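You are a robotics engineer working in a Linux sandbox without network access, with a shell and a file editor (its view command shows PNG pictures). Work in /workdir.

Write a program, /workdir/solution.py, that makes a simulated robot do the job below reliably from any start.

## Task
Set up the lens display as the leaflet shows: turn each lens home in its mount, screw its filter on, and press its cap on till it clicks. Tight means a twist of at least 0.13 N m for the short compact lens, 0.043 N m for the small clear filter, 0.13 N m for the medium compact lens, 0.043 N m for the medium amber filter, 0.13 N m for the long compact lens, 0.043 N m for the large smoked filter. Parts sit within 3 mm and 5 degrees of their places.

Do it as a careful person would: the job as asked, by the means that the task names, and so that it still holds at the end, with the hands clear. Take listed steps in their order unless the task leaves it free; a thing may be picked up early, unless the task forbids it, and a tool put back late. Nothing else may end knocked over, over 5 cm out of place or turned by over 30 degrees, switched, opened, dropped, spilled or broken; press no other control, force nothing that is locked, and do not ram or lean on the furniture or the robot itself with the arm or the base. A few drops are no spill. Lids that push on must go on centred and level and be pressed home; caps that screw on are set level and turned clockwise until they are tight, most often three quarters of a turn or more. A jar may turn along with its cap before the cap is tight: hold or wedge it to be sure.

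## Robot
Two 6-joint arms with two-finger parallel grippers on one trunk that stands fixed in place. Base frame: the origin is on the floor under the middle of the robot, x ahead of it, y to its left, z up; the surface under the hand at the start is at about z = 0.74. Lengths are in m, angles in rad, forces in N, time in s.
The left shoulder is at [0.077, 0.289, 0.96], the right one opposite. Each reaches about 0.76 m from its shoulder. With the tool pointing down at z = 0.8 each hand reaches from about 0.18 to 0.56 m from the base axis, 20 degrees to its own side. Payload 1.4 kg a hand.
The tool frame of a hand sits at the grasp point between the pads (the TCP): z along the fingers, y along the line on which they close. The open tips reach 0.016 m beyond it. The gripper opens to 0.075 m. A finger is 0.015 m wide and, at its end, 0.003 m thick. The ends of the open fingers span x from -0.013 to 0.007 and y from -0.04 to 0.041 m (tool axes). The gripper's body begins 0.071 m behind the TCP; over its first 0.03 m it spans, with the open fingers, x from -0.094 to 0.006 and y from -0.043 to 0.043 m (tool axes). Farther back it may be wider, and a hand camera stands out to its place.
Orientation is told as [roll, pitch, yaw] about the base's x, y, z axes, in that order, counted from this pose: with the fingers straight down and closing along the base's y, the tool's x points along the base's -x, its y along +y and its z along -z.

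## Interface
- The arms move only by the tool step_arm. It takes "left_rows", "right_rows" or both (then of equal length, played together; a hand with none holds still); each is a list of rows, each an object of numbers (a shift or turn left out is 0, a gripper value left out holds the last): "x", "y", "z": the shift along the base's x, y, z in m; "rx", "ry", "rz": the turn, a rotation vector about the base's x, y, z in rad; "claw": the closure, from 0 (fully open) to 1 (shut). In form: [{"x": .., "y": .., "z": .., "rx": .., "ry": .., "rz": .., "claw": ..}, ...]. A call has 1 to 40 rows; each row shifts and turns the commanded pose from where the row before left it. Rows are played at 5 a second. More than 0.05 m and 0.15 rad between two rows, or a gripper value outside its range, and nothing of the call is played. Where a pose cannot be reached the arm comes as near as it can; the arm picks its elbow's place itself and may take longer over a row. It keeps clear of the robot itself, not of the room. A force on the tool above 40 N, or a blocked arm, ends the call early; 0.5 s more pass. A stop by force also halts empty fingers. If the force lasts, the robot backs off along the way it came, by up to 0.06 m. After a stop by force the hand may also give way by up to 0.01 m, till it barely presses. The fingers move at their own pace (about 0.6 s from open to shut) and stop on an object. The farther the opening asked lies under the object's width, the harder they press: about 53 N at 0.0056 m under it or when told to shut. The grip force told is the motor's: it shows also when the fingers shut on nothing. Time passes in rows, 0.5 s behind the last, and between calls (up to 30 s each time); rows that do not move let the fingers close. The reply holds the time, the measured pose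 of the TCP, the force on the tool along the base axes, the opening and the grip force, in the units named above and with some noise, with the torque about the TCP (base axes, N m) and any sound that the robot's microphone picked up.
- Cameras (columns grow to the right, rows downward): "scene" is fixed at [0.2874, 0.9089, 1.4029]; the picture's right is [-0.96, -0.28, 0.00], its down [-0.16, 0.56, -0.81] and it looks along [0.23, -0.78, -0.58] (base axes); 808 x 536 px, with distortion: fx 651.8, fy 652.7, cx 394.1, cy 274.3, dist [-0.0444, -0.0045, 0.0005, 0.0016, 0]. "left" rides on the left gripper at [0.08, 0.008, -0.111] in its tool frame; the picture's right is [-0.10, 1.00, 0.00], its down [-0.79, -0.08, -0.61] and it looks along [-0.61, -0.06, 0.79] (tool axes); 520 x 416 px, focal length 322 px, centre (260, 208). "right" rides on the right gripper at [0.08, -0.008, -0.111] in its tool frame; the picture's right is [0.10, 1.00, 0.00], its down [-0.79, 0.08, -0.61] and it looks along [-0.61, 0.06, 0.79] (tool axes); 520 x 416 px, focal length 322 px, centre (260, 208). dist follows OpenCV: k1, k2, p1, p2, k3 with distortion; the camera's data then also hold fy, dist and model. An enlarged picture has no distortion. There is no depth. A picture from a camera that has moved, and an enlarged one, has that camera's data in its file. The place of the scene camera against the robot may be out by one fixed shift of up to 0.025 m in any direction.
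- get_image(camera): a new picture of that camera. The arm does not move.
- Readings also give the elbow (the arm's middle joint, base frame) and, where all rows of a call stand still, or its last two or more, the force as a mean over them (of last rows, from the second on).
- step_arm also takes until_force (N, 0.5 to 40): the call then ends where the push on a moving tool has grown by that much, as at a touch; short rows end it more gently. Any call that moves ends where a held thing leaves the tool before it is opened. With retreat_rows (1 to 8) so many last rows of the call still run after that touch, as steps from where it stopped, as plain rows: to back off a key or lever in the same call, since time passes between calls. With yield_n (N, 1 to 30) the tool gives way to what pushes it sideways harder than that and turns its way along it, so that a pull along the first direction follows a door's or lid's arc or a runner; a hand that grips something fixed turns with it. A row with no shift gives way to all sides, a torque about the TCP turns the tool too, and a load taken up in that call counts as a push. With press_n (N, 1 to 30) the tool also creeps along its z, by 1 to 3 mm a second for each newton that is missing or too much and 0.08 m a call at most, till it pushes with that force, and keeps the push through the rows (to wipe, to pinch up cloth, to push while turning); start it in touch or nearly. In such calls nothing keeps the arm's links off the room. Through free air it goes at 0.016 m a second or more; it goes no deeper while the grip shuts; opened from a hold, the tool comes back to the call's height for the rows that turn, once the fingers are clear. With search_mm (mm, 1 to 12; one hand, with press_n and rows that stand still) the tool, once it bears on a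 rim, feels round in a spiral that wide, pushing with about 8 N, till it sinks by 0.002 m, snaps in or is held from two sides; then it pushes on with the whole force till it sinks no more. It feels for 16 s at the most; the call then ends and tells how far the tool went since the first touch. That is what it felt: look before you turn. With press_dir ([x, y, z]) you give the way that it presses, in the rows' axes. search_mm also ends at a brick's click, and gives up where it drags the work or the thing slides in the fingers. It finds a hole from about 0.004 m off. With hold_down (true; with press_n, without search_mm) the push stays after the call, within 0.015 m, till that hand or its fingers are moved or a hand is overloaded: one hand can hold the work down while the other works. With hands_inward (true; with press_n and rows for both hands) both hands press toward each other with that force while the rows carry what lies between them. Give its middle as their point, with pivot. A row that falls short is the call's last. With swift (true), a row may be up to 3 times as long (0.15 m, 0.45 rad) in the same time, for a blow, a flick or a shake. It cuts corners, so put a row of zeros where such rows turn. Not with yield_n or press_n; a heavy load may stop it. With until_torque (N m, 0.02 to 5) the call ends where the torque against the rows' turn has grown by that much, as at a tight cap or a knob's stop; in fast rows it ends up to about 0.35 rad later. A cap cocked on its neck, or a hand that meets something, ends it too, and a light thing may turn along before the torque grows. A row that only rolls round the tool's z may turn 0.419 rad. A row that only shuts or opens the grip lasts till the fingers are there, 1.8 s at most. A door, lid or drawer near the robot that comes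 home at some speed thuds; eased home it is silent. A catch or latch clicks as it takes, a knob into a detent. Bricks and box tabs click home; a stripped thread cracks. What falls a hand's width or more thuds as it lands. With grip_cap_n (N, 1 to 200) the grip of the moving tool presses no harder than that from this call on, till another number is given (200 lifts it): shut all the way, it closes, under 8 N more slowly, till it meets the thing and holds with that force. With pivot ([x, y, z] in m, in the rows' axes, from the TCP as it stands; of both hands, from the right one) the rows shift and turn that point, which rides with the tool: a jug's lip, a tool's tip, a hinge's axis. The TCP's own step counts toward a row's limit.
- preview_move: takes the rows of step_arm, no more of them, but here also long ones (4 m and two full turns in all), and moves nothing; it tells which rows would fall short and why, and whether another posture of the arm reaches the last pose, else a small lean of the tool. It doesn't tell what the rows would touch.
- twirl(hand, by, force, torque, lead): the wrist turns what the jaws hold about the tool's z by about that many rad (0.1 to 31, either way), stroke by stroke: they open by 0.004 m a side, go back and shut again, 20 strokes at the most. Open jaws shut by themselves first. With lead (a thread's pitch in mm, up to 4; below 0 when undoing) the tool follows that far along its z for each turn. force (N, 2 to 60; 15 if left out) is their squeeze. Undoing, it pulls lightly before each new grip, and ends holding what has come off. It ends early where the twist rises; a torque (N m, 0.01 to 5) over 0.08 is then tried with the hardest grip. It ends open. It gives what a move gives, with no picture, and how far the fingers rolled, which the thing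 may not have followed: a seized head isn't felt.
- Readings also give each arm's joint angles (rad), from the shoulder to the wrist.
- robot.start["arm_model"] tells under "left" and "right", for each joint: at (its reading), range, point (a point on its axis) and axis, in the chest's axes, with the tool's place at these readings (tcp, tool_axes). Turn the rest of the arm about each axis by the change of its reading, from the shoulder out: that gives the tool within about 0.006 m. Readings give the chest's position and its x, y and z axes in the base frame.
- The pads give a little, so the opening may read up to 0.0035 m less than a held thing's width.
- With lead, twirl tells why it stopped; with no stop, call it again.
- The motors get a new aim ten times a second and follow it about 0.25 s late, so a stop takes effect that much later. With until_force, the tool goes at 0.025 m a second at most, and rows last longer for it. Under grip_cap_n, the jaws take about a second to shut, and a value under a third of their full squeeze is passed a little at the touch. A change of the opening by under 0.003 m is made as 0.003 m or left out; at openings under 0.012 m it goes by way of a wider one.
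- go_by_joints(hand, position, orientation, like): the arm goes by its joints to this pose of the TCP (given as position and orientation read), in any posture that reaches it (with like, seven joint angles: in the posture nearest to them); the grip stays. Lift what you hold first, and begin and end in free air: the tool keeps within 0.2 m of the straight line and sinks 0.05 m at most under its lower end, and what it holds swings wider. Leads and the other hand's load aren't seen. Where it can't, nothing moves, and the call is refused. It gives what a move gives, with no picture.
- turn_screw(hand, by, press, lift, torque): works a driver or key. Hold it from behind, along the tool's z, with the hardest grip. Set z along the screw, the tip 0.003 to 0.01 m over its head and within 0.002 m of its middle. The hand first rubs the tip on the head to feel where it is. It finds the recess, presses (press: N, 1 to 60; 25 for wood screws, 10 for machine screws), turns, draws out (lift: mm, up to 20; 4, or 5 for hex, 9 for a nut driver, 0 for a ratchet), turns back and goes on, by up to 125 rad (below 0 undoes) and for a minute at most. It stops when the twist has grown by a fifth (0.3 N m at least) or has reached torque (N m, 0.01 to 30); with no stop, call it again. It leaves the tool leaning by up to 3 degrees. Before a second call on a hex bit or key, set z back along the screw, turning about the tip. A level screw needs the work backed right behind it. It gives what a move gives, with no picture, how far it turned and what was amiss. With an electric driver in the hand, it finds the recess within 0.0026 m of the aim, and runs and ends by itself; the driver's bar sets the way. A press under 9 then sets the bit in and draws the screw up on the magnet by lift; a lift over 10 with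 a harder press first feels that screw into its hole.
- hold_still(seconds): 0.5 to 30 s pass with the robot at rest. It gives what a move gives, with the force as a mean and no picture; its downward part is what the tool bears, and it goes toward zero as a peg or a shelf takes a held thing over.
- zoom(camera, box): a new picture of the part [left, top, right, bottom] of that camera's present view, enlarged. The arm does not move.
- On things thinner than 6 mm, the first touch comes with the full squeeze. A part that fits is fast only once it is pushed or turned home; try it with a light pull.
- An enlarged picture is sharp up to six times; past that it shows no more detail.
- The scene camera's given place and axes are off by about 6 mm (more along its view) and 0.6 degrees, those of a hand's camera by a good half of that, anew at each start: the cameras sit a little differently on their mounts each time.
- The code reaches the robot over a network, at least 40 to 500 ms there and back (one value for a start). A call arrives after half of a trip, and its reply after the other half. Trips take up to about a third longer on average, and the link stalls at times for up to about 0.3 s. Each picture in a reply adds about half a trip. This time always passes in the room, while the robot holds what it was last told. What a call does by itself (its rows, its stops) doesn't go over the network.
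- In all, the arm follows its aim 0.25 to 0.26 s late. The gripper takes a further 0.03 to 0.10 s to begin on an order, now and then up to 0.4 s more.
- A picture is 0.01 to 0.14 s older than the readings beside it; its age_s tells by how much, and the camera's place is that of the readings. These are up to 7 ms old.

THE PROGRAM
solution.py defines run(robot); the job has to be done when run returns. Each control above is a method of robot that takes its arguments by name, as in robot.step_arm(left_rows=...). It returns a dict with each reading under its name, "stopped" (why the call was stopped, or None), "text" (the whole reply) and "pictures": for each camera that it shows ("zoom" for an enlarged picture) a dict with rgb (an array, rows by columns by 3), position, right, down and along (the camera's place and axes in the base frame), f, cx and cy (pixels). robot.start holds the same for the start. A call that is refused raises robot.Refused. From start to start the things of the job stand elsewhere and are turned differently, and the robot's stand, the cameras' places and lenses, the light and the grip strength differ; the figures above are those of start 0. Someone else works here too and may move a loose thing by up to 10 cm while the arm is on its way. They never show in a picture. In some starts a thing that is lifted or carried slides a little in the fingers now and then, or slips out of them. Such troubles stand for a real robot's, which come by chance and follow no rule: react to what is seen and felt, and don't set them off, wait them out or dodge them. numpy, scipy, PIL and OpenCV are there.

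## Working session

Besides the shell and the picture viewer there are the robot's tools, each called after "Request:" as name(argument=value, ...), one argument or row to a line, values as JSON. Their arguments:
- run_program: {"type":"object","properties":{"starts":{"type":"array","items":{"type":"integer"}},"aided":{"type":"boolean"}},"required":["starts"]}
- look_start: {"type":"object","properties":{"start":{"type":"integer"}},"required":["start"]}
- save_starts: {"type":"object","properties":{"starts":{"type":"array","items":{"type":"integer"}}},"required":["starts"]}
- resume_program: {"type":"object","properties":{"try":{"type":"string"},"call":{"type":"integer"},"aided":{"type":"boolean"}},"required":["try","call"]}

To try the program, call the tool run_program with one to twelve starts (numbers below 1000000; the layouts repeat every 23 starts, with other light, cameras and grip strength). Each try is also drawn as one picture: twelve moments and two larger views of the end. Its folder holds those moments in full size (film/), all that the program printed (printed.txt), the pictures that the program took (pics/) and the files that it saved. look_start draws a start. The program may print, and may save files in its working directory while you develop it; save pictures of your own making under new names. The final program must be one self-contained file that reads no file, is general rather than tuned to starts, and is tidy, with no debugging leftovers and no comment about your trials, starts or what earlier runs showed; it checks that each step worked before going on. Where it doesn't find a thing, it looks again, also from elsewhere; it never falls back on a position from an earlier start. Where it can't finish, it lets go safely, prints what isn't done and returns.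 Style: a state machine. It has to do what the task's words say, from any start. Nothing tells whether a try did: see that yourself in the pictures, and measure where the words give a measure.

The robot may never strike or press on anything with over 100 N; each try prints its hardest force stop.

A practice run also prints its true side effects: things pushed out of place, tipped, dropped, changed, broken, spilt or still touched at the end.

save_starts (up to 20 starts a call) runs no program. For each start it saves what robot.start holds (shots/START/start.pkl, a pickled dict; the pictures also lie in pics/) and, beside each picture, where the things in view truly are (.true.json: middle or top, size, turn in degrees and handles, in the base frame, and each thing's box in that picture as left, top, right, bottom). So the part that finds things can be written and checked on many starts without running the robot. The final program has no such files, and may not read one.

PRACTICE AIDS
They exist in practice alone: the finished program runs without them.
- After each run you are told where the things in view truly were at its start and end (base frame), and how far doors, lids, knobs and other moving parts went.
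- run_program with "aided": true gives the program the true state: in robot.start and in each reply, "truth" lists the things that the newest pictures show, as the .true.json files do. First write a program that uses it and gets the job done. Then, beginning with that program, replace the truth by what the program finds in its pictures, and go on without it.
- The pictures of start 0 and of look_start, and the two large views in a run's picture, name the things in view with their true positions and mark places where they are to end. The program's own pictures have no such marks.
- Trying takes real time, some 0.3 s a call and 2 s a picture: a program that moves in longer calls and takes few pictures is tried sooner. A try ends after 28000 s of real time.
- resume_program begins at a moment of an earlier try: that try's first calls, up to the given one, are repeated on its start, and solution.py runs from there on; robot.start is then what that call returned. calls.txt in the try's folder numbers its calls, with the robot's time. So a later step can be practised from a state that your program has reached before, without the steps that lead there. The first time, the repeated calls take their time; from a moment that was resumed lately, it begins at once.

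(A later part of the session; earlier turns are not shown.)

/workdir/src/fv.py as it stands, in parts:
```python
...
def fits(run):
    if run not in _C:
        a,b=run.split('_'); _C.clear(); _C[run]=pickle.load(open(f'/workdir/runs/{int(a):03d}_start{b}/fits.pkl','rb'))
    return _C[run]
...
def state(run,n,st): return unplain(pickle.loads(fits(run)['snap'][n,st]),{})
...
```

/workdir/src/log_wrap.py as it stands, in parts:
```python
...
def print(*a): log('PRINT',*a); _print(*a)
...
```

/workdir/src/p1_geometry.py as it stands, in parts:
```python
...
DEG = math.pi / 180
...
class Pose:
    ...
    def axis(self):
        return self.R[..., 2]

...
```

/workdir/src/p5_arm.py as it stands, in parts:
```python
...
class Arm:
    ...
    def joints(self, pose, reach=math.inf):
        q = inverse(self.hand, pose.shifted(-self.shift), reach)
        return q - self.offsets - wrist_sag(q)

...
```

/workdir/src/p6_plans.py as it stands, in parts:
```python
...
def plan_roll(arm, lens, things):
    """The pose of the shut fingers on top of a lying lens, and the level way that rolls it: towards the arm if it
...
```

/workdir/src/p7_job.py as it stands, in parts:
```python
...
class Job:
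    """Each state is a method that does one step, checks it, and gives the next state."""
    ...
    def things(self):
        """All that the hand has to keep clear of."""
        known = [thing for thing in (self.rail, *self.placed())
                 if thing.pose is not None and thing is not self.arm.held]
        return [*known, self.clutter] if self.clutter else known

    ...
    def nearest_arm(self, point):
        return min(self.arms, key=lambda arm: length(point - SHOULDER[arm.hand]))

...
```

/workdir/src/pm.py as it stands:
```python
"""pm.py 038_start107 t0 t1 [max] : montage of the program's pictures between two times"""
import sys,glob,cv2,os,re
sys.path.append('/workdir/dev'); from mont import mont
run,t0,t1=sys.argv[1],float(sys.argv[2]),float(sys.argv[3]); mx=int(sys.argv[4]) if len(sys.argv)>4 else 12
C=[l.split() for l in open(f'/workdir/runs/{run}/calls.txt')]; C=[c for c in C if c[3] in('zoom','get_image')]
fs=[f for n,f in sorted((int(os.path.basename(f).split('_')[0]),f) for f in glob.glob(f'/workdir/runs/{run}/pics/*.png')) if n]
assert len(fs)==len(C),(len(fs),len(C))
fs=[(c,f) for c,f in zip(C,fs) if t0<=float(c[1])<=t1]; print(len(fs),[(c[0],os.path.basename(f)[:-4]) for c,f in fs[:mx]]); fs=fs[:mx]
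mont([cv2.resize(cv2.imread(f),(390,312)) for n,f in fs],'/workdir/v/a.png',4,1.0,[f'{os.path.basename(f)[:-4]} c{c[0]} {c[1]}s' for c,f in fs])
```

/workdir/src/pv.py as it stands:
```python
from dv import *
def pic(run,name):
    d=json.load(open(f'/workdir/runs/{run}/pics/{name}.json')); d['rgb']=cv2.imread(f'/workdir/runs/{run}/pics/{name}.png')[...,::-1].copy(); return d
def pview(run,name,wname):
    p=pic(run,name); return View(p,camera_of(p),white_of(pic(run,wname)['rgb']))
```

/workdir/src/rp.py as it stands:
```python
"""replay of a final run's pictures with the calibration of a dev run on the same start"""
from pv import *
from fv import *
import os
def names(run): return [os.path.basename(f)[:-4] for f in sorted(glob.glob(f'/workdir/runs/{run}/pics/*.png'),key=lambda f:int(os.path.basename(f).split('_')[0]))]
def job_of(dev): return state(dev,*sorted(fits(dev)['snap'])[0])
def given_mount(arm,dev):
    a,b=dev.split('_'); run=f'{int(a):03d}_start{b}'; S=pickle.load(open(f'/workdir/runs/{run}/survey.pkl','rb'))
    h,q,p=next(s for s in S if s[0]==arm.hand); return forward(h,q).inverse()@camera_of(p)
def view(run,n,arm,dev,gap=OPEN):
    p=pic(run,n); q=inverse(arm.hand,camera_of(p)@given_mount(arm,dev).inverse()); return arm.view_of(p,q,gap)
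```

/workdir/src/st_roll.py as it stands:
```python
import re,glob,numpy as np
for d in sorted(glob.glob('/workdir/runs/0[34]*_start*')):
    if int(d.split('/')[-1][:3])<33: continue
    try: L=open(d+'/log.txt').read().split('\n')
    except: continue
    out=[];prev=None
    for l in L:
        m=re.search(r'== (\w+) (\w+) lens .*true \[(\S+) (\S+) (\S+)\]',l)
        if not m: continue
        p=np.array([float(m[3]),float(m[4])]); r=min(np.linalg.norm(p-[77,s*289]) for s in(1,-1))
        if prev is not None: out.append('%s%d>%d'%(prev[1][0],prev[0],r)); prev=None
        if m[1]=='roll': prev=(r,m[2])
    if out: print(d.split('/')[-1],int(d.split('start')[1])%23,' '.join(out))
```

```bash
cd /workdir/src; python st_roll.py | grep ^042; python sm.py 42 - long; awk '/== find long lens/{f=1} f' ../runs/042_start136/log.txt | grep -v "rows \|sync\|rest calls" | cut -c1-170 | sed -n 1,90p
```

```text
042_start107 15 l644>667
042_start133 18 l660>645 l645>633 l633>622 l622>603 l603>552
042_start136 21 l735>724 l724>706 l706>706 l706>692 l692>682 l682>665
042_start21 21 l735>723 l723>705 l705>692 l692>692 l692>692 l692>675 l686>670
042_start23 0 l709>695 l695>678 l678>661 l661>624
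21 long lens 283-622 fRRRR!fR!fRP<LEFT><LEFT>!fP!fRPDPIT 85 [70, 15]
23 long lens 212-429 fRRRRPADPDPIT 85 [75, 10]
107 long lens 235-370 fRfPDPIT 80 [70, 10]
133 long lens 231-452 fRRRRRPDPDPIT 85 [70, 15]
136 long lens 218-495 fRRR!fRR!fRPDPIT 95 [75, 20]
 218  310.0 == find long lens left [781.6 504.3 763.4] true [785.0 490.0 769.0] tilt 90 yaw -47.0
 222  315.8     search#16 long lens [775.2 506.2 770.1][-0.69  0.72  0.01] true [785.0 490.0 769.0] tilt 90 yaw -47.0
 222  315.8 == plan long lens left [775.2 506.2 770.1] true [785.0 490.0 769.0] tilt 90 yaw -47.0
 222  315.8 == roll long lens left [775.2 506.2 770.1] true [785.0 490.0 769.0] tilt 90 yaw -47.0
 226  323.7     match#17 long lens  OK 0.87 156 d [1.3 -2.3 1.0] tilt 0.2
 230  331.1     settle [-0.4 0.7 8.5] -> [0.4 0.8 3.6] rot 0.2 calls 2
 234  335.4     lower [-0.2 0.7 3.7] rot 0.3 calls 4 
 240  343.1     match#18 long lens  OK 0.94 152 d [2.9 5.4 -0.1] tilt 0.2
 240  343.1 == plan long lens left [767.0 497.4 770.8] true [776.0 481.0 769.0] tilt 90 yaw -137.0
 240  343.1 == roll long lens left [767.0 497.4 770.8] true [776.0 481.0 769.0] tilt 90 yaw -137.0
 244  346.3     match#19 long lens  OK 0.93 105 d [1.1 -4.8 0.8] tilt 0.5
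 248  352.7     settle [0.2 0.3 10.4] -> [-1.6 0.1 -1.6] rot 0.7 calls 2
 252  356.7     lower [-0.0 0.9 1.5] rot 0.3 calls 4 
 258  365.1     match#20 long lens  OK 0.89 133 d [-3.4 2.3 -0.6] tilt 0.3
 258  365.1 == plan long lens left [752.0 482.7 771.1] true [761.0 467.0 769.0] tilt 90 yaw -137.0
 258  365.1 == roll long lens left [752.0 482.7 771.1] true [761.0 467.0 769.0] tilt 90 yaw -137.0
 262  375.7     match#21 long lens  OK 0.73 103 d [-1.0 1.4 -0.7] tilt 0.6
 273  432.1       ! stopped in row 37 (left hand): the arm was blocked (hand on something outside); the commanded pose is now the measured one []
 273  432.1 PRINT long lens: the hand was stopped short of its place
 273  432.1 == recover long lens left [751.1 484.2 770.0] true [761.0 467.0 769.0] tilt 90 yaw -137.0
 276  435.4 == find long lens left [751.1 484.2 770.0] true [761.0 467.0 769.0] tilt 90 yaw -137.0
 280  442.8     search#22 long lens [752.1 481.9 770.0][-0.69  0.72  0.01] true [761.0 467.0 769.0] tilt 90 yaw -137.0
 280  442.8 == plan long lens left [752.1 481.9 770.0] true [761.0 467.0 769.0] tilt 90 yaw -137.0
 280  442.8 == roll long lens left [752.1 481.9 770.0] true [761.0 467.0 769.0] tilt 90 yaw -137.0
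 284  449.9     match#23 long lens  OK 0.75 105 d [-1.3 1.8 0.7] tilt 0.8
 288  456.5     settle [-0.3 0.5 8.2] -> [-0.4 -1.3 1.8] rot 0.2 calls 2
 292  460.7     lower [0.6 -0.9 1.7] rot 0.1 calls 4 
 298  468.8     match#24 long lens  OK 0.75 128 d [0.0 -0.1 -0.8] tilt 0.4
 298  468.8 == plan long lens left [738.5 471.7 769.6] true [749.0 456.0 769.0] tilt 90 yaw -137.0
 298  468.8 == roll long lens left [738.5 471.7 769.6] true [749.0 456.0 769.0] tilt 90 yaw -137.0
 302  479.6     match#25 long lens  OK 0.87 164 d [1.9 -4.9 0.3] tilt 0.7
 363  678.0 PRINT long lens: the hand does not get to its place
 363  678.0 == recover long lens left [740.1 466.6 770.3] true [741.0 448.0 769.0] tilt 90 yaw -138.0
 366  681.7 == find long lens left [740.1 466.6 770.3] true [741.0 448.0 769.0] tilt 90 yaw -138.0
 370  688.3     search#26 long lens [733.0 460.3 770.5][-0.67  0.74  0.01] true [741.0 448.0 769.0] tilt 90 yaw -138.0
 370  688.3 == plan long lens left [733.0 460.3 770.5] true [741.0 448.0 769.0] tilt 90 yaw -138.0
 370  688.3    move left lean 60 cost 9.1 [560.0 340.0 818.0][0. 0. 1.] spots 82
 370  688.3 == roll long lens left [733.0 460.3 770.5] true [741.0 448.0 769.0] tilt 90 yaw -138.0
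 375  705.1     match#27 long lens  OK 0.92 177 d [0.0 -0.9 0.1] tilt 0.2
 379  711.8     settle [-0.4 0.8 7.8] -> [1.8 2.0 3.9] rot 0.5 calls 2
 383  716.2     lower [0.0 1.7 3.5] rot 0.1 calls 4 
 389  723.9     match#28 long lens  OK 0.84 153 d [-3.5 0.5 -0.0] tilt 0.2
 389  723.9 == plan long lens left [716.9 448.3 770.6] true [726.0 434.0 769.0] tilt 90 yaw -138.0
 389  723.9    move left lean -50 cost 5.6 [400.0 340.0 818.0][0. 0. 1.] spots 82
 389  723.9 == pick long lens left [716.9 448.3 770.6] true [726.0 434.0 769.0] tilt 90 yaw -138.0
 393  734.0     match#29 long lens  OK 0.99 113 d [0.4 -0.5 1.2] tilt 0.3
 395  735.8     settle [-0.9 1.1 0.2] -> [-0.4 2.0 0.3] rot 0.1 calls 1
 399  739.4     match#30 long lens  OK 1.00 82 d [3.0 -3.0 -0.2] tilt 0.5
 401  741.3     settle [-2.3 4.2 6.8] -> [-0.2 1.5 1.8] rot 0.3 calls 2
 402  742.6     grip [57.7] 30.6 moved [0.1 -0.3 -1.4]
 403  744.6 == carry long lens left [720.4 444.8 772.0] true [726.0 434.0 829.0] tilt 90 yaw -136.0
 408  761.8     match#31 long lens held OK 0.98 114 d [0.2 1.5 -0.7] tilt 1.8
 408  761.8     bite [-54.6] lean 48
 408  761.8 == set_down long lens left [399.8 341.3 826.7] true [407.0 334.0 826.0] tilt 0 yaw -54.0
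 413  767.5     lower [-0.8 0.3 -2.5] rot 0.5 calls 4 true [406.0 334.0 779.0] tilt 1 yaw -54.0
 416  770.5 == plan long lens left [399.3 340.4 779.5] true [406.0 335.0 779.0] tilt 0 yaw -54.0
 416  770.5    move left lean 0 cost 0.0 seat spots 74
 416  770.5 == pick long lens left [399.3 340.4 779.5] true [406.0 335.0 779.0] tilt 0 yaw -54.0
 420  777.5     match#32 long lens  OK 0.91 103 d [-0.9 0.9 0.6] tilt 0.3
 422  779.4     settle [0.8 -0.4 3.2] -> [0.3 -0.9 2.9] rot 0.3 calls 1
 425  782.0     match#33 long lens  OK 0.93 100 d [-0.4 1.0 -0.9] tilt 0.3
 427  783.9     settle [0.8 -0.5 5.6] -> [-0.6 0.1 1.9] rot 0.2 calls 2
 428  785.2     grip [57.3] 31.6 moved [0.3 -0.3 0.1]
 429  787.2 == insert long lens left [397.9 342.4 779.2] true [404.0 334.0 823.0] tilt 0 yaw -54.0
 433  793.2     match#34 long lens held OK 0.85 106 d [0.1 -0.4 0.5] tilt 0.2
 433  793.2     bite [-29.5] lean 0
 433  793.2     over_seat shift [7.3 -3.3 0.0]
 437  796.5     match#35 lens display rail  OK 1.00 91 d [-0.6 -1.3 2.0] tilt 0.3
 437  796.5     over_seat shift [7.3 -3.3 0.0]
 440  799.1     match#36 lens display rail  OK 1.00 76 d [-0.1 -0.2 -0.3] tilt 0.3
 448  806.0     settle [-0.6 0.3 -3.7] -> [-0.5 -0.6 -0.1] rot 0.2 calls 7
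 452  810.0     lower [-0.6 0.2 -1.5] rot 0.1 calls 4 true [474.0 148.0 797.0] tilt 0 yaw -73.0
 455  813.1 == tighten long lens left [469.0 153.1 800.3] true [474.0 148.0 797.0] tilt 0 yaw -73.0
 459  819.4     match#37 long lens  OK 0.94 134 d [0.5 3.0 -0.7] tilt 0.4
 462  822.3     match#38 long lens  OK 0.95 134 d [-0.4 -0.4 -0.6] tilt 0.4
 467  826.5     settle [0.2 -0.8 8.0] -> [-0.3 0.2 1.0] rot 0.2 calls 5
 468  828.5     grip [57.3] 16.2 moved [0.2 -0.3 0.1]
 470  833.7       ! stopped in row 15 (left hand): the torque grew by the amount asked; the commanded pose is now the measured one []
 471  834.7     stroke 75 of 180 FIRM lean 0 64*:-0.06 7:0.46 gap [57.7] true [474.0 148.0 797.0] tilt 0 yaw -135.0
 486  849.8     settle [-1.9 -0.1 -3.9] -> [1.4 -0.3 -0.3] rot 0.5 calls 12
 487  852.0     grip [57.7] 16.0 moved [-1.5 0.8 -0.3]
 489  854.0       ! stopped in row 2 (left hand): the torque grew by the amount asked; the commanded pose is now the measured one []
 491  857.0       ! stopped in row 2 (left hand): the torque grew by the amount asked; the commanded pose is now the measured one []
 492  857.9     stroke 20 of 20 FIRM lean 0 1*:-0.07 7:0.19 4*:-0.09 5:0.47 gap [57.7] true [474.0 148.0 797.0] tilt 0 yaw -135.0
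 495  861.0 halt
```

```bash
cd /workdir/src; cat > t53.py <<'E'
from rp import *
def desc(arm,lens,j):
    tool,way=plan_roll(arm,lens,Job.things(j)); return 'lean %.0f x %s q %s'%(math.acos(-tool.axis[2])/DEG,tool.R[:,0].round(1),arm.joints(tool).round(2))
for dev,pairs in (('42_136',((258,273),(298,363))),):
    S=fits(dev)['snap']
    for a,b in pairs:
        for k in ((a,'roll'),(b,'recover')):
            j=state(dev,*k); print(k,desc(Job.nearest_arm(j,j.part.middle),j.part,j))
E
python t53.py; sed -n 262,276p ../runs/042_start136/calls.txt | cut -c1-150; awk '/== find long lens/{f=1} f' ../runs/042_start21/log.txt | grep -v "rows \|sync\|rest calls\|settle\|lower" | cut -c1-170 | sed -n 1,70p
```

```text
(258, 'roll') lean 65 x [ 0.3 -1.  -0. ] q [-0.34  1.31  1.01 -0.37  1.49  1.59]
(273, 'recover') lean 60 x [-0.1  1.  -0. ] q [-0.24  1.27  1.   -0.23  1.41 -1.61]
(298, 'roll') lean 55 x [-0.  1. -0.] q [-0.23  1.21  1.05 -0.13  1.42 -1.62]
(363, 'recover') lean 55 x [ 0.2 -1.  -0. ] q [-0.32  1.25  0.96 -0.09  1.5   1.58]
262 375.7 s zoom
263 380.1 s step_arm
264 385.2 s step_arm
265 386.0 s step_arm
266 394.6 s step_arm
267 396.4 s step_arm
268 404.9 s step_arm
269 413.5 s step_arm
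270 414.3 s step_arm
271 422.8 s step_arm
272 423.6 s step_arm
273 432.1 s step_arm
274 432.8 s step_arm
275 434.0 s step_arm
276 435.4 s step_arm
 283  366.5 == find long lens left [783.9 503.7 762.9] true [785.0 489.0 769.0] tilt 90 yaw -47.0
 288  373.3     search#19 long lens [775.9 506.7 771.5][-0.69  0.72  0.01] true [785.0 489.0 769.0] tilt 90 yaw -47.0
 288  373.3 == plan long lens left [775.9 506.7 771.5] true [785.0 489.0 769.0] tilt 90 yaw -47.0
 288  373.3 == roll long lens left [775.9 506.7 771.5] true [785.0 489.0 769.0] tilt 90 yaw -47.0
 292  381.1     match#20 long lens  OK 0.90 165 d [0.3 -0.7 0.4] tilt 0.7
 307  400.5     match#21 long lens  OK 0.90 143 d [2.1 3.1 -0.2] tilt 0.3
 307  400.5 == plan long lens left [766.0 497.2 771.6] true [775.0 480.0 769.0] tilt 90 yaw -137.0
 307  400.5 == roll long lens left [766.0 497.2 771.6] true [775.0 480.0 769.0] tilt 90 yaw -137.0
 312  404.7     match#22 long lens  OK 0.94 103 d [2.1 -4.2 1.0] tilt 0.4
 327  424.8     match#23 long lens  OK 0.89 144 d [-4.6 1.7 -0.9] tilt 0.4
 327  424.8 == plan long lens left [750.9 482.7 771.8] true [760.0 466.0 769.0] tilt 90 yaw -137.0
 327  424.8 == roll long lens left [750.9 482.7 771.8] true [760.0 466.0 769.0] tilt 90 yaw -137.0
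 331  435.4     match#24 long lens  OK 0.74 114 d [-1.4 0.5 0.1] tilt 0.4
 346  455.0     match#25 long lens  OK 0.76 150 d [1.3 0.9 -1.2] tilt 0.3
 346  455.0 == plan long lens left [738.0 471.9 770.5] true [749.0 455.0 769.0] tilt 90 yaw -137.0
 346  455.0 == roll long lens left [738.0 471.9 770.5] true [749.0 455.0 769.0] tilt 90 yaw -137.0
 350  465.8     match#26 long lens  OK 0.87 162 d [2.5 -4.7 0.2] tilt 0.4
 371  565.5       ! stopped in row 18 (left hand): the force on the tool passed its limit at 40 N (the readings are from after the stop); the commanded pose is now the me
 371  565.5 PRINT long lens: the hand was stopped short of its place
 371  565.5 == recover long lens left [740.5 467.2 771.1] true [749.0 455.0 769.0] tilt 90 yaw -137.0
 374  568.8 == find long lens left [740.5 467.2 771.1] true [749.0 455.0 769.0] tilt 90 yaw -137.0
 379  575.9     search#27 long lens [741.0 468.2 771.7][-0.69  0.73  0.01] true [749.0 455.0 769.0] tilt 90 yaw -137.0
 379  575.9 == plan long lens left [741.0 468.2 771.7] true [749.0 455.0 769.0] tilt 90 yaw -137.0
 379  575.9    move left lean 60 cost 9.3 [560.0 340.0 818.0][0. 0. 1.] spots 80
 379  575.9 == roll long lens left [741.0 468.2 771.7] true [749.0 455.0 769.0] tilt 90 yaw -137.0
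 383  591.4     match#28 long lens  OK 0.72 108 d [-2.9 3.6 -0.4] tilt 0.7
 393  653.3       ! stopped in row 37 (left hand): the arm was blocked (hand on something outside); the commanded pose is now the measured one []
 393  653.3 PRINT long lens: the hand was stopped short of its place
 393  653.3 == recover long lens left [738.4 472.1 770.9] true [749.0 455.0 769.0] tilt 90 yaw -137.0
 396  656.6 == find long lens left [738.4 472.1 770.9] true [749.0 455.0 769.0] tilt 90 yaw -137.0
 400  664.4     search#29 long lens [739.5 471.7 770.9][-0.69  0.72  0.01] true [749.0 455.0 769.0] tilt 90 yaw -137.0
 400  664.4 == plan long lens left [739.5 471.7 770.9] true [749.0 455.0 769.0] tilt 90 yaw -137.0
 400  664.4    move left lean 60 cost 9.9 [560.0 340.0 818.0][0. 0. 1.] spots 80
 400  664.4 == roll long lens left [739.5 471.7 770.9] true [749.0 455.0 769.0] tilt 90 yaw -137.0
 404  680.6     match#30 long lens  OK 0.86 165 d [-0.1 -0.8 0.3] tilt 0.2
 418  699.7     match#31 long lens  OK 0.90 162 d [-0.5 -0.8 -0.1] tilt 0.0
 418  699.7 == plan long lens left [726.5 458.1 771.0] true [735.0 443.0 769.0] tilt 90 yaw -137.0
 418  699.7    move left lean -40 cost 7.7 [400.0 340.0 818.0][0. 0. 1.] spots 80
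 418  699.7 == pick long lens left [726.5 458.1 771.0] true [735.0 443.0 769.0] tilt 90 yaw -137.0
 422  713.0     match#32 long lens  OK 0.96 73 d [0.1 -0.5 1.6] tilt 0.8
 427  717.4     match#33 long lens  OK 0.89 57 d [1.8 -3.0 0.1] tilt 0.9
 436  725.3     grip [57.4] 30.3 moved [1.2 0.4 3.1]
 437  727.4 == carry long lens left [728.4 454.8 772.8] true [732.0 443.0 803.0] tilt 89 yaw -137.0
 438  729.2       ! stopped in row 4 (left hand): the held thing left the tool; the commanded pose is now the measured one []
 438  729.2 PRINT long lens: the left arm was stopped on its way (stopped in row 4 (left hand): the held thing left the tool; the commanded pose is now the measured one)
 438  729.2 == recover long lens left [726.7 456.5 811.7] true [734.0 471.0 769.0] tilt 90 yaw -136.0
 441  732.7 == find long lens left [727.7 455.5 826.7] true [734.0 471.0 769.0] tilt 90 yaw -136.0
 445  738.1     search#34 long lens [726.3 484.3 772.7][-0.7   0.71  0.01] true [734.0 471.0 769.0] tilt 90 yaw -136.0
 445  738.1 == plan long lens left [726.3 484.3 772.7] true [734.0 471.0 769.0] tilt 90 yaw -136.0
 445  738.1    move left lean 60 cost 8.1 [560.0 340.0 818.0][0. 0. 1.] spots 80
 445  738.1 == pick long lens left [726.3 484.3 772.7] true [734.0 471.0 769.0] tilt 90 yaw -136.0
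 449  754.5     match#35 long lens  OK 0.77 152 d [-1.9 2.9 -1.1] tilt 0.1
 454  758.9     match#36 long lens  OK 0.87 151 d [2.9 -1.6 0.4] tilt 0.2
 484  794.2 PRINT long lens: the hand does not get to its place
 484  794.2 == recover long lens left [727.4 485.7 772.1] true [739.0 475.0 769.0] tilt 90 yaw -135.0
 487  797.3 == find long lens left [727.4 485.7 772.1] true [738.0 474.0 769.0] tilt 90 yaw -135.0
 492  805.7     search#37 long lens [729.3 487.0 771.2][-0.71  0.71  0.01] true [738.0 474.0 769.0] tilt 90 yaw -135.0
 492  805.7 == plan long lens left [729.3 487.0 771.2] true [738.0 474.0 769.0] tilt 90 yaw -135.0
 492  805.7 == roll long lens left [729.3 487.0 771.2] true [738.0 474.0 769.0] tilt 90 yaw -135.0
 496  813.1     match#38 long lens  OK 0.88 171 d [-1.1 2.4 0.3] tilt 0.4
 511  831.7     match#39 long lens  OK 0.87 159 d [-0.7 -1.2 -0.5] tilt 0.2
 511  831.7 == plan long lens left [715.4 475.9 771.1] true [725.0 461.0 769.0] tilt 90 yaw -135.0
 511  831.7    move left lean -50 cost 5.8 [400.0 340.0 818.0][0. 0. 1.] spots 80
 511  831.7 == pick long lens left [715.4 475.9 771.1] true [725.0 461.0 769.0] tilt 90 yaw -135.0
 515  841.3     match#40 long lens  OK 1.00 116 d [0.0 -0.2 1.7] tilt 0.2
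 520  845.6     match#41 long lens  OK 0.95 73 d [2.2 -2.9 -0.0] tilt 0.3
 537  860.6     grip [57.8] 31.3 moved [-0.5 -0.3 -1.2]
 538  862.5 == carry long lens left [717.9 473.0 772.6] true [722.0 461.0 815.0] tilt 89 yaw -135.0
 543  880.1     match#42 long lens held OK 0.96 109 d [0.2 -1.9 -3.0] tilt 5.1
 543  880.1     bite [-47.8] lean 45
```

```bash
cd /workdir/runs; python - <<'E'
import glob
for d in sorted(glob.glob('03[3-9]_start*')+glob.glob('04*_start*')):
    C=[l.split() for l in open(d+'/calls.txt')]; C=[c for c in C if c and c[0].isdigit()]
    t=[float(c[1]) for c in C]
    runs=[(C[i][0],round(t[i]-t[i-1],1)) for i in range(2,len(C)-1) if C[i][3]=='step_arm' and C[i-1][3]=='step_arm' and C[i+1][3]=='step_arm' and t[i]-t[i-1]>7]
    if runs: print(d,runs[:8])
E
cat 038_start107/printed.txt | head -5;  awk '/== find long lens/{f=1} f' 042_start107/log.txt | grep -v "rows \|sync\|rest calls\|settle" | cut -c1-170 | sed -n 1,16p
```

```text
033_start11 [('429', 8.3), ('452', 8.1), ('463', 8.6), ('468', 8.1), ('473', 9.2), ('482', 8.1), ('578', 8.1), ('592', 8.1)]
033_start12 [('1063', 8.2), ('1076', 12.9), ('1080', 8.3), ('1102', 9.3), ('1107', 8.2), ('1112', 12.9), ('1116', 7.8)]
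033_start13 [('509', 9.2), ('512', 8.2), ('520', 9.4), ('525', 8.4), ('531', 8.0), ('534', 8.2), ('558', 8.3), ('644', 8.4)]
033_start14 [('495', 8.3), ('503', 8.0), ('525', 8.1), ('532', 8.0), ('564', 8.0), ('570', 8.0), ('578', 13.0), ('581', 8.0)]
033_start15 [('495', 8.6), ('498', 8.3), ('520', 8.1), ('523', 8.3), ('534', 8.9), ('537', 8.3), ('555', 8.4), ('654', 8.2)]
033_start17 [('444', 7.4), ('451', 8.0), ('456', 11.1), ('460', 8.0), ('467', 10.7), ('470', 8.1), ('475', 10.7), ('479', 7.9)]
033_start19 [('447', 11.1), ('450', 7.9), ('456', 9.1), ('464', 7.9), ('498', 7.8), ('581', 11.6), ('585', 7.9), ('674', 8.9)]
033_start2 [('327', 8.6), ('511', 7.5), ('533', 7.6), ('556', 7.7), ('597', 7.5), ('676', 8.0), ('681', 8.0), ('696', 8.0)]
033_start21 [('257', 14.2), ('480', 8.7), ('483', 8.0), ('496', 7.8), ('499', 8.0), ('505', 9.1), ('508', 8.0), ('513', 10.2)]
033_start3 [('516', 7.3), ('521', 7.9), ('533', 9.4), ('536', 8.0), ('551', 8.0), ('556', 10.2), ('559', 8.0), ('666', 7.9)]
033_start4 [('563', 10.1), ('569', 8.1), ('591', 12.9), ('594', 8.1), ('607', 9.9), ('612', 8.1), ('624', 13.7), ('627', 8.1)]
033_start7 [('241', 8.7), ('440', 8.2), ('443', 8.0), ('462', 8.0), ('471', 10.3), ('474', 8.1), ('480', 10.7), ('483', 8.1)]
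034_start12 [('730', 7.8), ('746', 7.5), ('768', 7.2), ('877', 8.2), ('896', 8.3), ('918', 8.2), ('925', 9.2), ('933', 8.2)]
034_start15 [('563', 9.2), ('567', 8.2), ('579', 8.5), ('582', 8.3), ('587', 9.7), ('590', 8.3), ('597', 9.7), ('600', 8.3)]
034_start23 [('276', 14.8), ('480', 8.1), ('484', 12.3), ('487', 8.1), ('500', 8.0), ('504', 10.1), ('514', 8.0), ('592', 8.1)]
034_start28 [('421', 9.1), ('426', 7.8), ('439', 10.4), ('442', 7.8), ('450', 9.3), ('453', 7.8), ('460', 7.4), ('466', 7.8)]
034_start29 [('414', 9.0), ('417', 8.2), ('434', 8.0), ('437', 8.2), ('442', 8.1), ('445', 8.3), ('455', 11.9), ('458', 8.3)]
034_start31 [('1004', 9.1), ('1010', 8.1), ('1023', 12.2), ('1028', 8.2), ('1033', 12.6), ('1037', 8.1), ('1055', 11.6), ('1063', 8.1)]
034_start32 [('398', 8.5), ('405', 8.3), ('409', 9.2), ('416', 8.1), ('427', 11.5), ('430', 8.0), ('437', 12.7), ('440', 8.1)]
034_start33 [('710', 8.3), ('747', 7.4), ('755', 7.3), ('764', 7.9), ('859', 7.4), ('866', 8.0), ('887', 8.1), ('894', 7.9)]
034_start39 [('384', 7.7), ('389', 8.2), ('412', 12.5), ('415', 8.2), ('423', 9.8), ('429', 8.2), ('436', 10.9), ('440', 7.7)]
034_start41 [('503', 12.0), ('506', 8.0), ('516', 8.5), ('524', 8.1), ('529', 9.2), ('535', 8.0), ('565', 7.7)]
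034_start43 [('561', 8.1), ('584', 10.8), ('587', 8.1), ('591', 7.9), ('594', 8.1), ('615', 8.7), ('618', 8.1), ('724', 8.1)]
038_start100 [('1011', 8.1), ('1034', 8.2), ('1060', 8.1), ('1065', 9.5), ('1073', 8.1)]
038_start101 [('397', 7.5), ('402', 8.0), ('408', 10.5), ('414', 7.9), ('422', 12.2), ('425', 8.0), ('431', 12.2), ('438', 8.0)]
038_start102 [('680', 7.4), ('855', 8.0), ('865', 9.1), ('868', 8.0), ('877', 11.3), ('880', 8.0), ('886', 11.5), ('890', 7.6)]
038_start103 [('411', 11.4), ('414', 8.2), ('419', 11.9), ('422', 8.0), ('432', 11.7), ('436', 8.0), ('448', 10.6), ('451', 8.0)]
038_start104 [('970', 9.6), ('977', 8.1), ('982', 11.9), ('988', 8.1), ('998', 10.7), ('1004', 8.1), ('1010', 10.8), ('1018', 7.7)]
038_start105 [('1025', 7.2), ('1028', 8.0), ('1033', 10.3), ('1036', 8.1), ('1043', 7.6), ('1051', 8.0), ('1067', 8.1)]
038_start106 [('516', 10.9), ('519', 8.3), ('524', 12.6), ('527', 8.5), ('533', 9.6), ('543', 8.5), ('551', 8.6), ('561', 8.3)]
038_start107 [('752', 8.1), ('763', 8.0), ('766', 8.1), ('772', 10.0), ('775', 8.1), ('783', 9.1), ('786', 8.1), ('874', 11.5)]
038_start108 [('362', 10.8), ('365', 8.3), ('372', 9.2), ('379', 8.3), ('385', 10.4), ('388', 8.4), ('409', 7.9), ('484', 10.1)]
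038_start109 [('523', 8.1), ('534', 11.6), ('537', 8.1), ('542', 12.4), ('545', 8.1), ('565', 11.5), ('568', 8.2), ('806', 7.6)]
038_start110 [('476', 8.0), ('489', 7.2), ('501', 8.0), ('516', 8.8), ('519', 8.0), ('532', 9.6), ('536', 7.6)]
038_start111 [('838', 8.6), ('841', 8.2), ('859', 9.0), ('864', 8.1), ('868', 12.6), ('871', 8.2), ('876', 10.9), ('880', 8.1)]
040_start105 [('251', 8.7), ('355', 7.3)]
041_start115 [('226', 8.9), ('254', 8.9), ('281', 8.9), ('306', 8.9), ('610', 9.0), ('1850', 8.3), ('1876', 12.0), ('1881', 8.3)]
041_start116 [('370', 9.0), ('419', 9.0), ('529', 8.9)]
041_start120 [('161', 8.6), ('295', 8.7), ('1170', 9.2), ('1173', 8.0), ('1186', 8.2), ('1189', 8.0), ('1199', 7.8), ('1202', 8.0)]
041_start130 [('320', 8.8), ('347', 8.8), ('506', 8.2), ('522', 8.3), ('531', 7.9), ('535', 8.1), ('544', 12.8), ('547', 8.2)]
041_start133 [('431', 8.8), ('459', 9.0), ('958', 8.2), ('966', 10.0), ('969', 8.2), ('976', 9.3), ('981', 8.1), ('991', 7.8)]
041_start136 [('172', 8.6), ('491', 8.6), ('493', 7.5), ('494', 8.6), ('496', 8.5), ('498', 8.4), ('499', 8.7), ('501', 8.2)]
042_start107 [('266', 8.7)]
042_start133 [('364', 8.9), ('389', 8.8)]
042_start136 [('169', 8.6), ('266', 8.6), ('268', 8.5), ('269', 8.6), ('271', 8.5), ('273', 8.5), ('306', 8.6), ('308', 8.7)]
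042_start21 [('189', 8.6), ('217', 8.6), ('354', 8.6), ('356', 8.6), ('358', 8.6), ('360', 8.6), ('362', 8.6), ('364', 8.5)]
042_start23 [('318', 8.7), ('346', 8.7)]
long lens: it lies out of reach
long lens: it lies out of reach
long lens: it is not to be seen
long lens: it is not to be seen
long lens: it is not to be seen
 235  331.5 == find long lens left [685.7 524.4 761.0] true [681.0 513.0 769.0] tilt 90 yaw -92.0
 239  337.3     search#16 long lens [684.4 526.4 766.6][0.   1.   0.02] true [681.0 513.0 769.0] tilt 90 yaw -92.0
 239  337.3 == plan long lens left [684.4 526.4 766.6] true [681.0 513.0 769.0] tilt 90 yaw -92.0
 239  337.3 == roll long lens left [684.4 526.4 766.6] true [681.0 513.0 769.0] tilt 90 yaw -92.0
 244  343.1     match#17 long lens  FAIL 0.29 36 d [-7.0 8.0 13.7] tilt 2.8
 244  343.1 == find long lens left [684.4 526.4 766.6] true [732.0 419.0 769.0] tilt 90 yaw 77.0
 248  347.4     search#18 long lens [734.9 426.9 767.8][-0.97  0.23  0.01] true [732.0 419.0 769.0] tilt 90 yaw 77.0
 248  347.4 == plan long lens left [734.9 426.9 767.8] true [732.0 419.0 769.0] tilt 90 yaw 77.0
 248  347.4    move left lean -40 cost 7.1 [400.0 420.0 818.0][0. 0. 1.] spots 91
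 248  347.4 == pick long lens left [734.9 426.9 767.8] true [732.0 419.0 769.0] tilt 90 yaw 77.0
 252  360.8     match#19 long lens  OK 1.00 80 d [-0.6 -0.5 0.1] tilt 0.9
 259  367.8     match#20 long lens  OK 0.99 91 d [0.8 1.0 0.3] tilt 1.2
 264  373.4     grip [57.8] 30.5 moved [0.1 -0.4 0.5]
 265  375.4 == carry long lens left [735.3 428.1 769.5] true [725.0 418.0 799.0] tilt 88 yaw 80.0
 270  391.0     match#21 long lens held OK 0.96 53 d [0.1 -1.5 0.5] tilt 0.2
 270  391.0     bite [-56.6] lean 40
```

```bash
cd /workdir/runs; awk '$1>=225 && $1<=320 {printf "%s:%.1f%s ", $1, $2-p, substr($4,1,1)} {p=$2}' 038_start107/calls.txt; echo; cd ../src; python pm.py 038_start107 320 460 12
```

```text
225:0.9g 226:1.1h 227:0.2z 228:4.4s 229:1.3s 230:1.1s 231:0.8s 232:1.5s 233:1.1s 234:1.0s 235:1.1s 236:1.1s 237:1.1s 238:3.6s 239:1.9s 240:1.6s 241:0.8g 242:1.2h 243:0.2z 244:2.1s 245:0.9g 246:1.1h 247:0.2z 248:1.9s 249:0.9g 250:1.2h 251:0.1z 252:1.4s 253:0.8s 254:1.5s 255:2.3s 256:0.8g 257:1.2h 258:0.1z 259:1.4s 260:0.9s 261:1.5s 262:1.5s 263:0.8g 264:1.2h 265:0.1z 266:1.6s 267:0.9g 268:1.1h 269:0.2z 270:6.1s 271:0.9g 272:1.2h 273:0.1g 274:2.0s 275:0.9g 276:1.1h 277:0.2g 278:1.9s 279:0.9g 280:1.2h 281:0.1g 282:2.0s 283:0.9g 284:1.1h 285:0.2g 286:1.9s 287:0.9g 288:1.1h 289:0.2g 290:1.9s 291:0.9g 292:1.2h 293:0.1g 294:2.6s 295:0.9g 296:1.1h 297:0.2g 298:1.9s 299:0.9g 300:1.2h 301:0.1g 302:2.0s 303:0.8g 304:1.2h 305:0.2g 306:1.9s 307:0.9g 308:1.2h 309:0.1g 310:2.0s 311:0.8g 312:1.2h 313:0.2g 314:1.9s 315:0.9g 316:1.1h 317:0.2g 318:4.8s 319:0.8g 320:4.9s 
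24 [('227', '260_zoom'), ('243', '278_zoom'), ('247', '282_zoom'), ('251', '286_zoom'), ('258', '293_zoom'), ('265', '301_zoom'), ('269', '305_zoom'), ('273', '309_left'), ('277', '314_left'), ('281', '318_left'), ('285', '322_left'), ('289', '326_left')]
```

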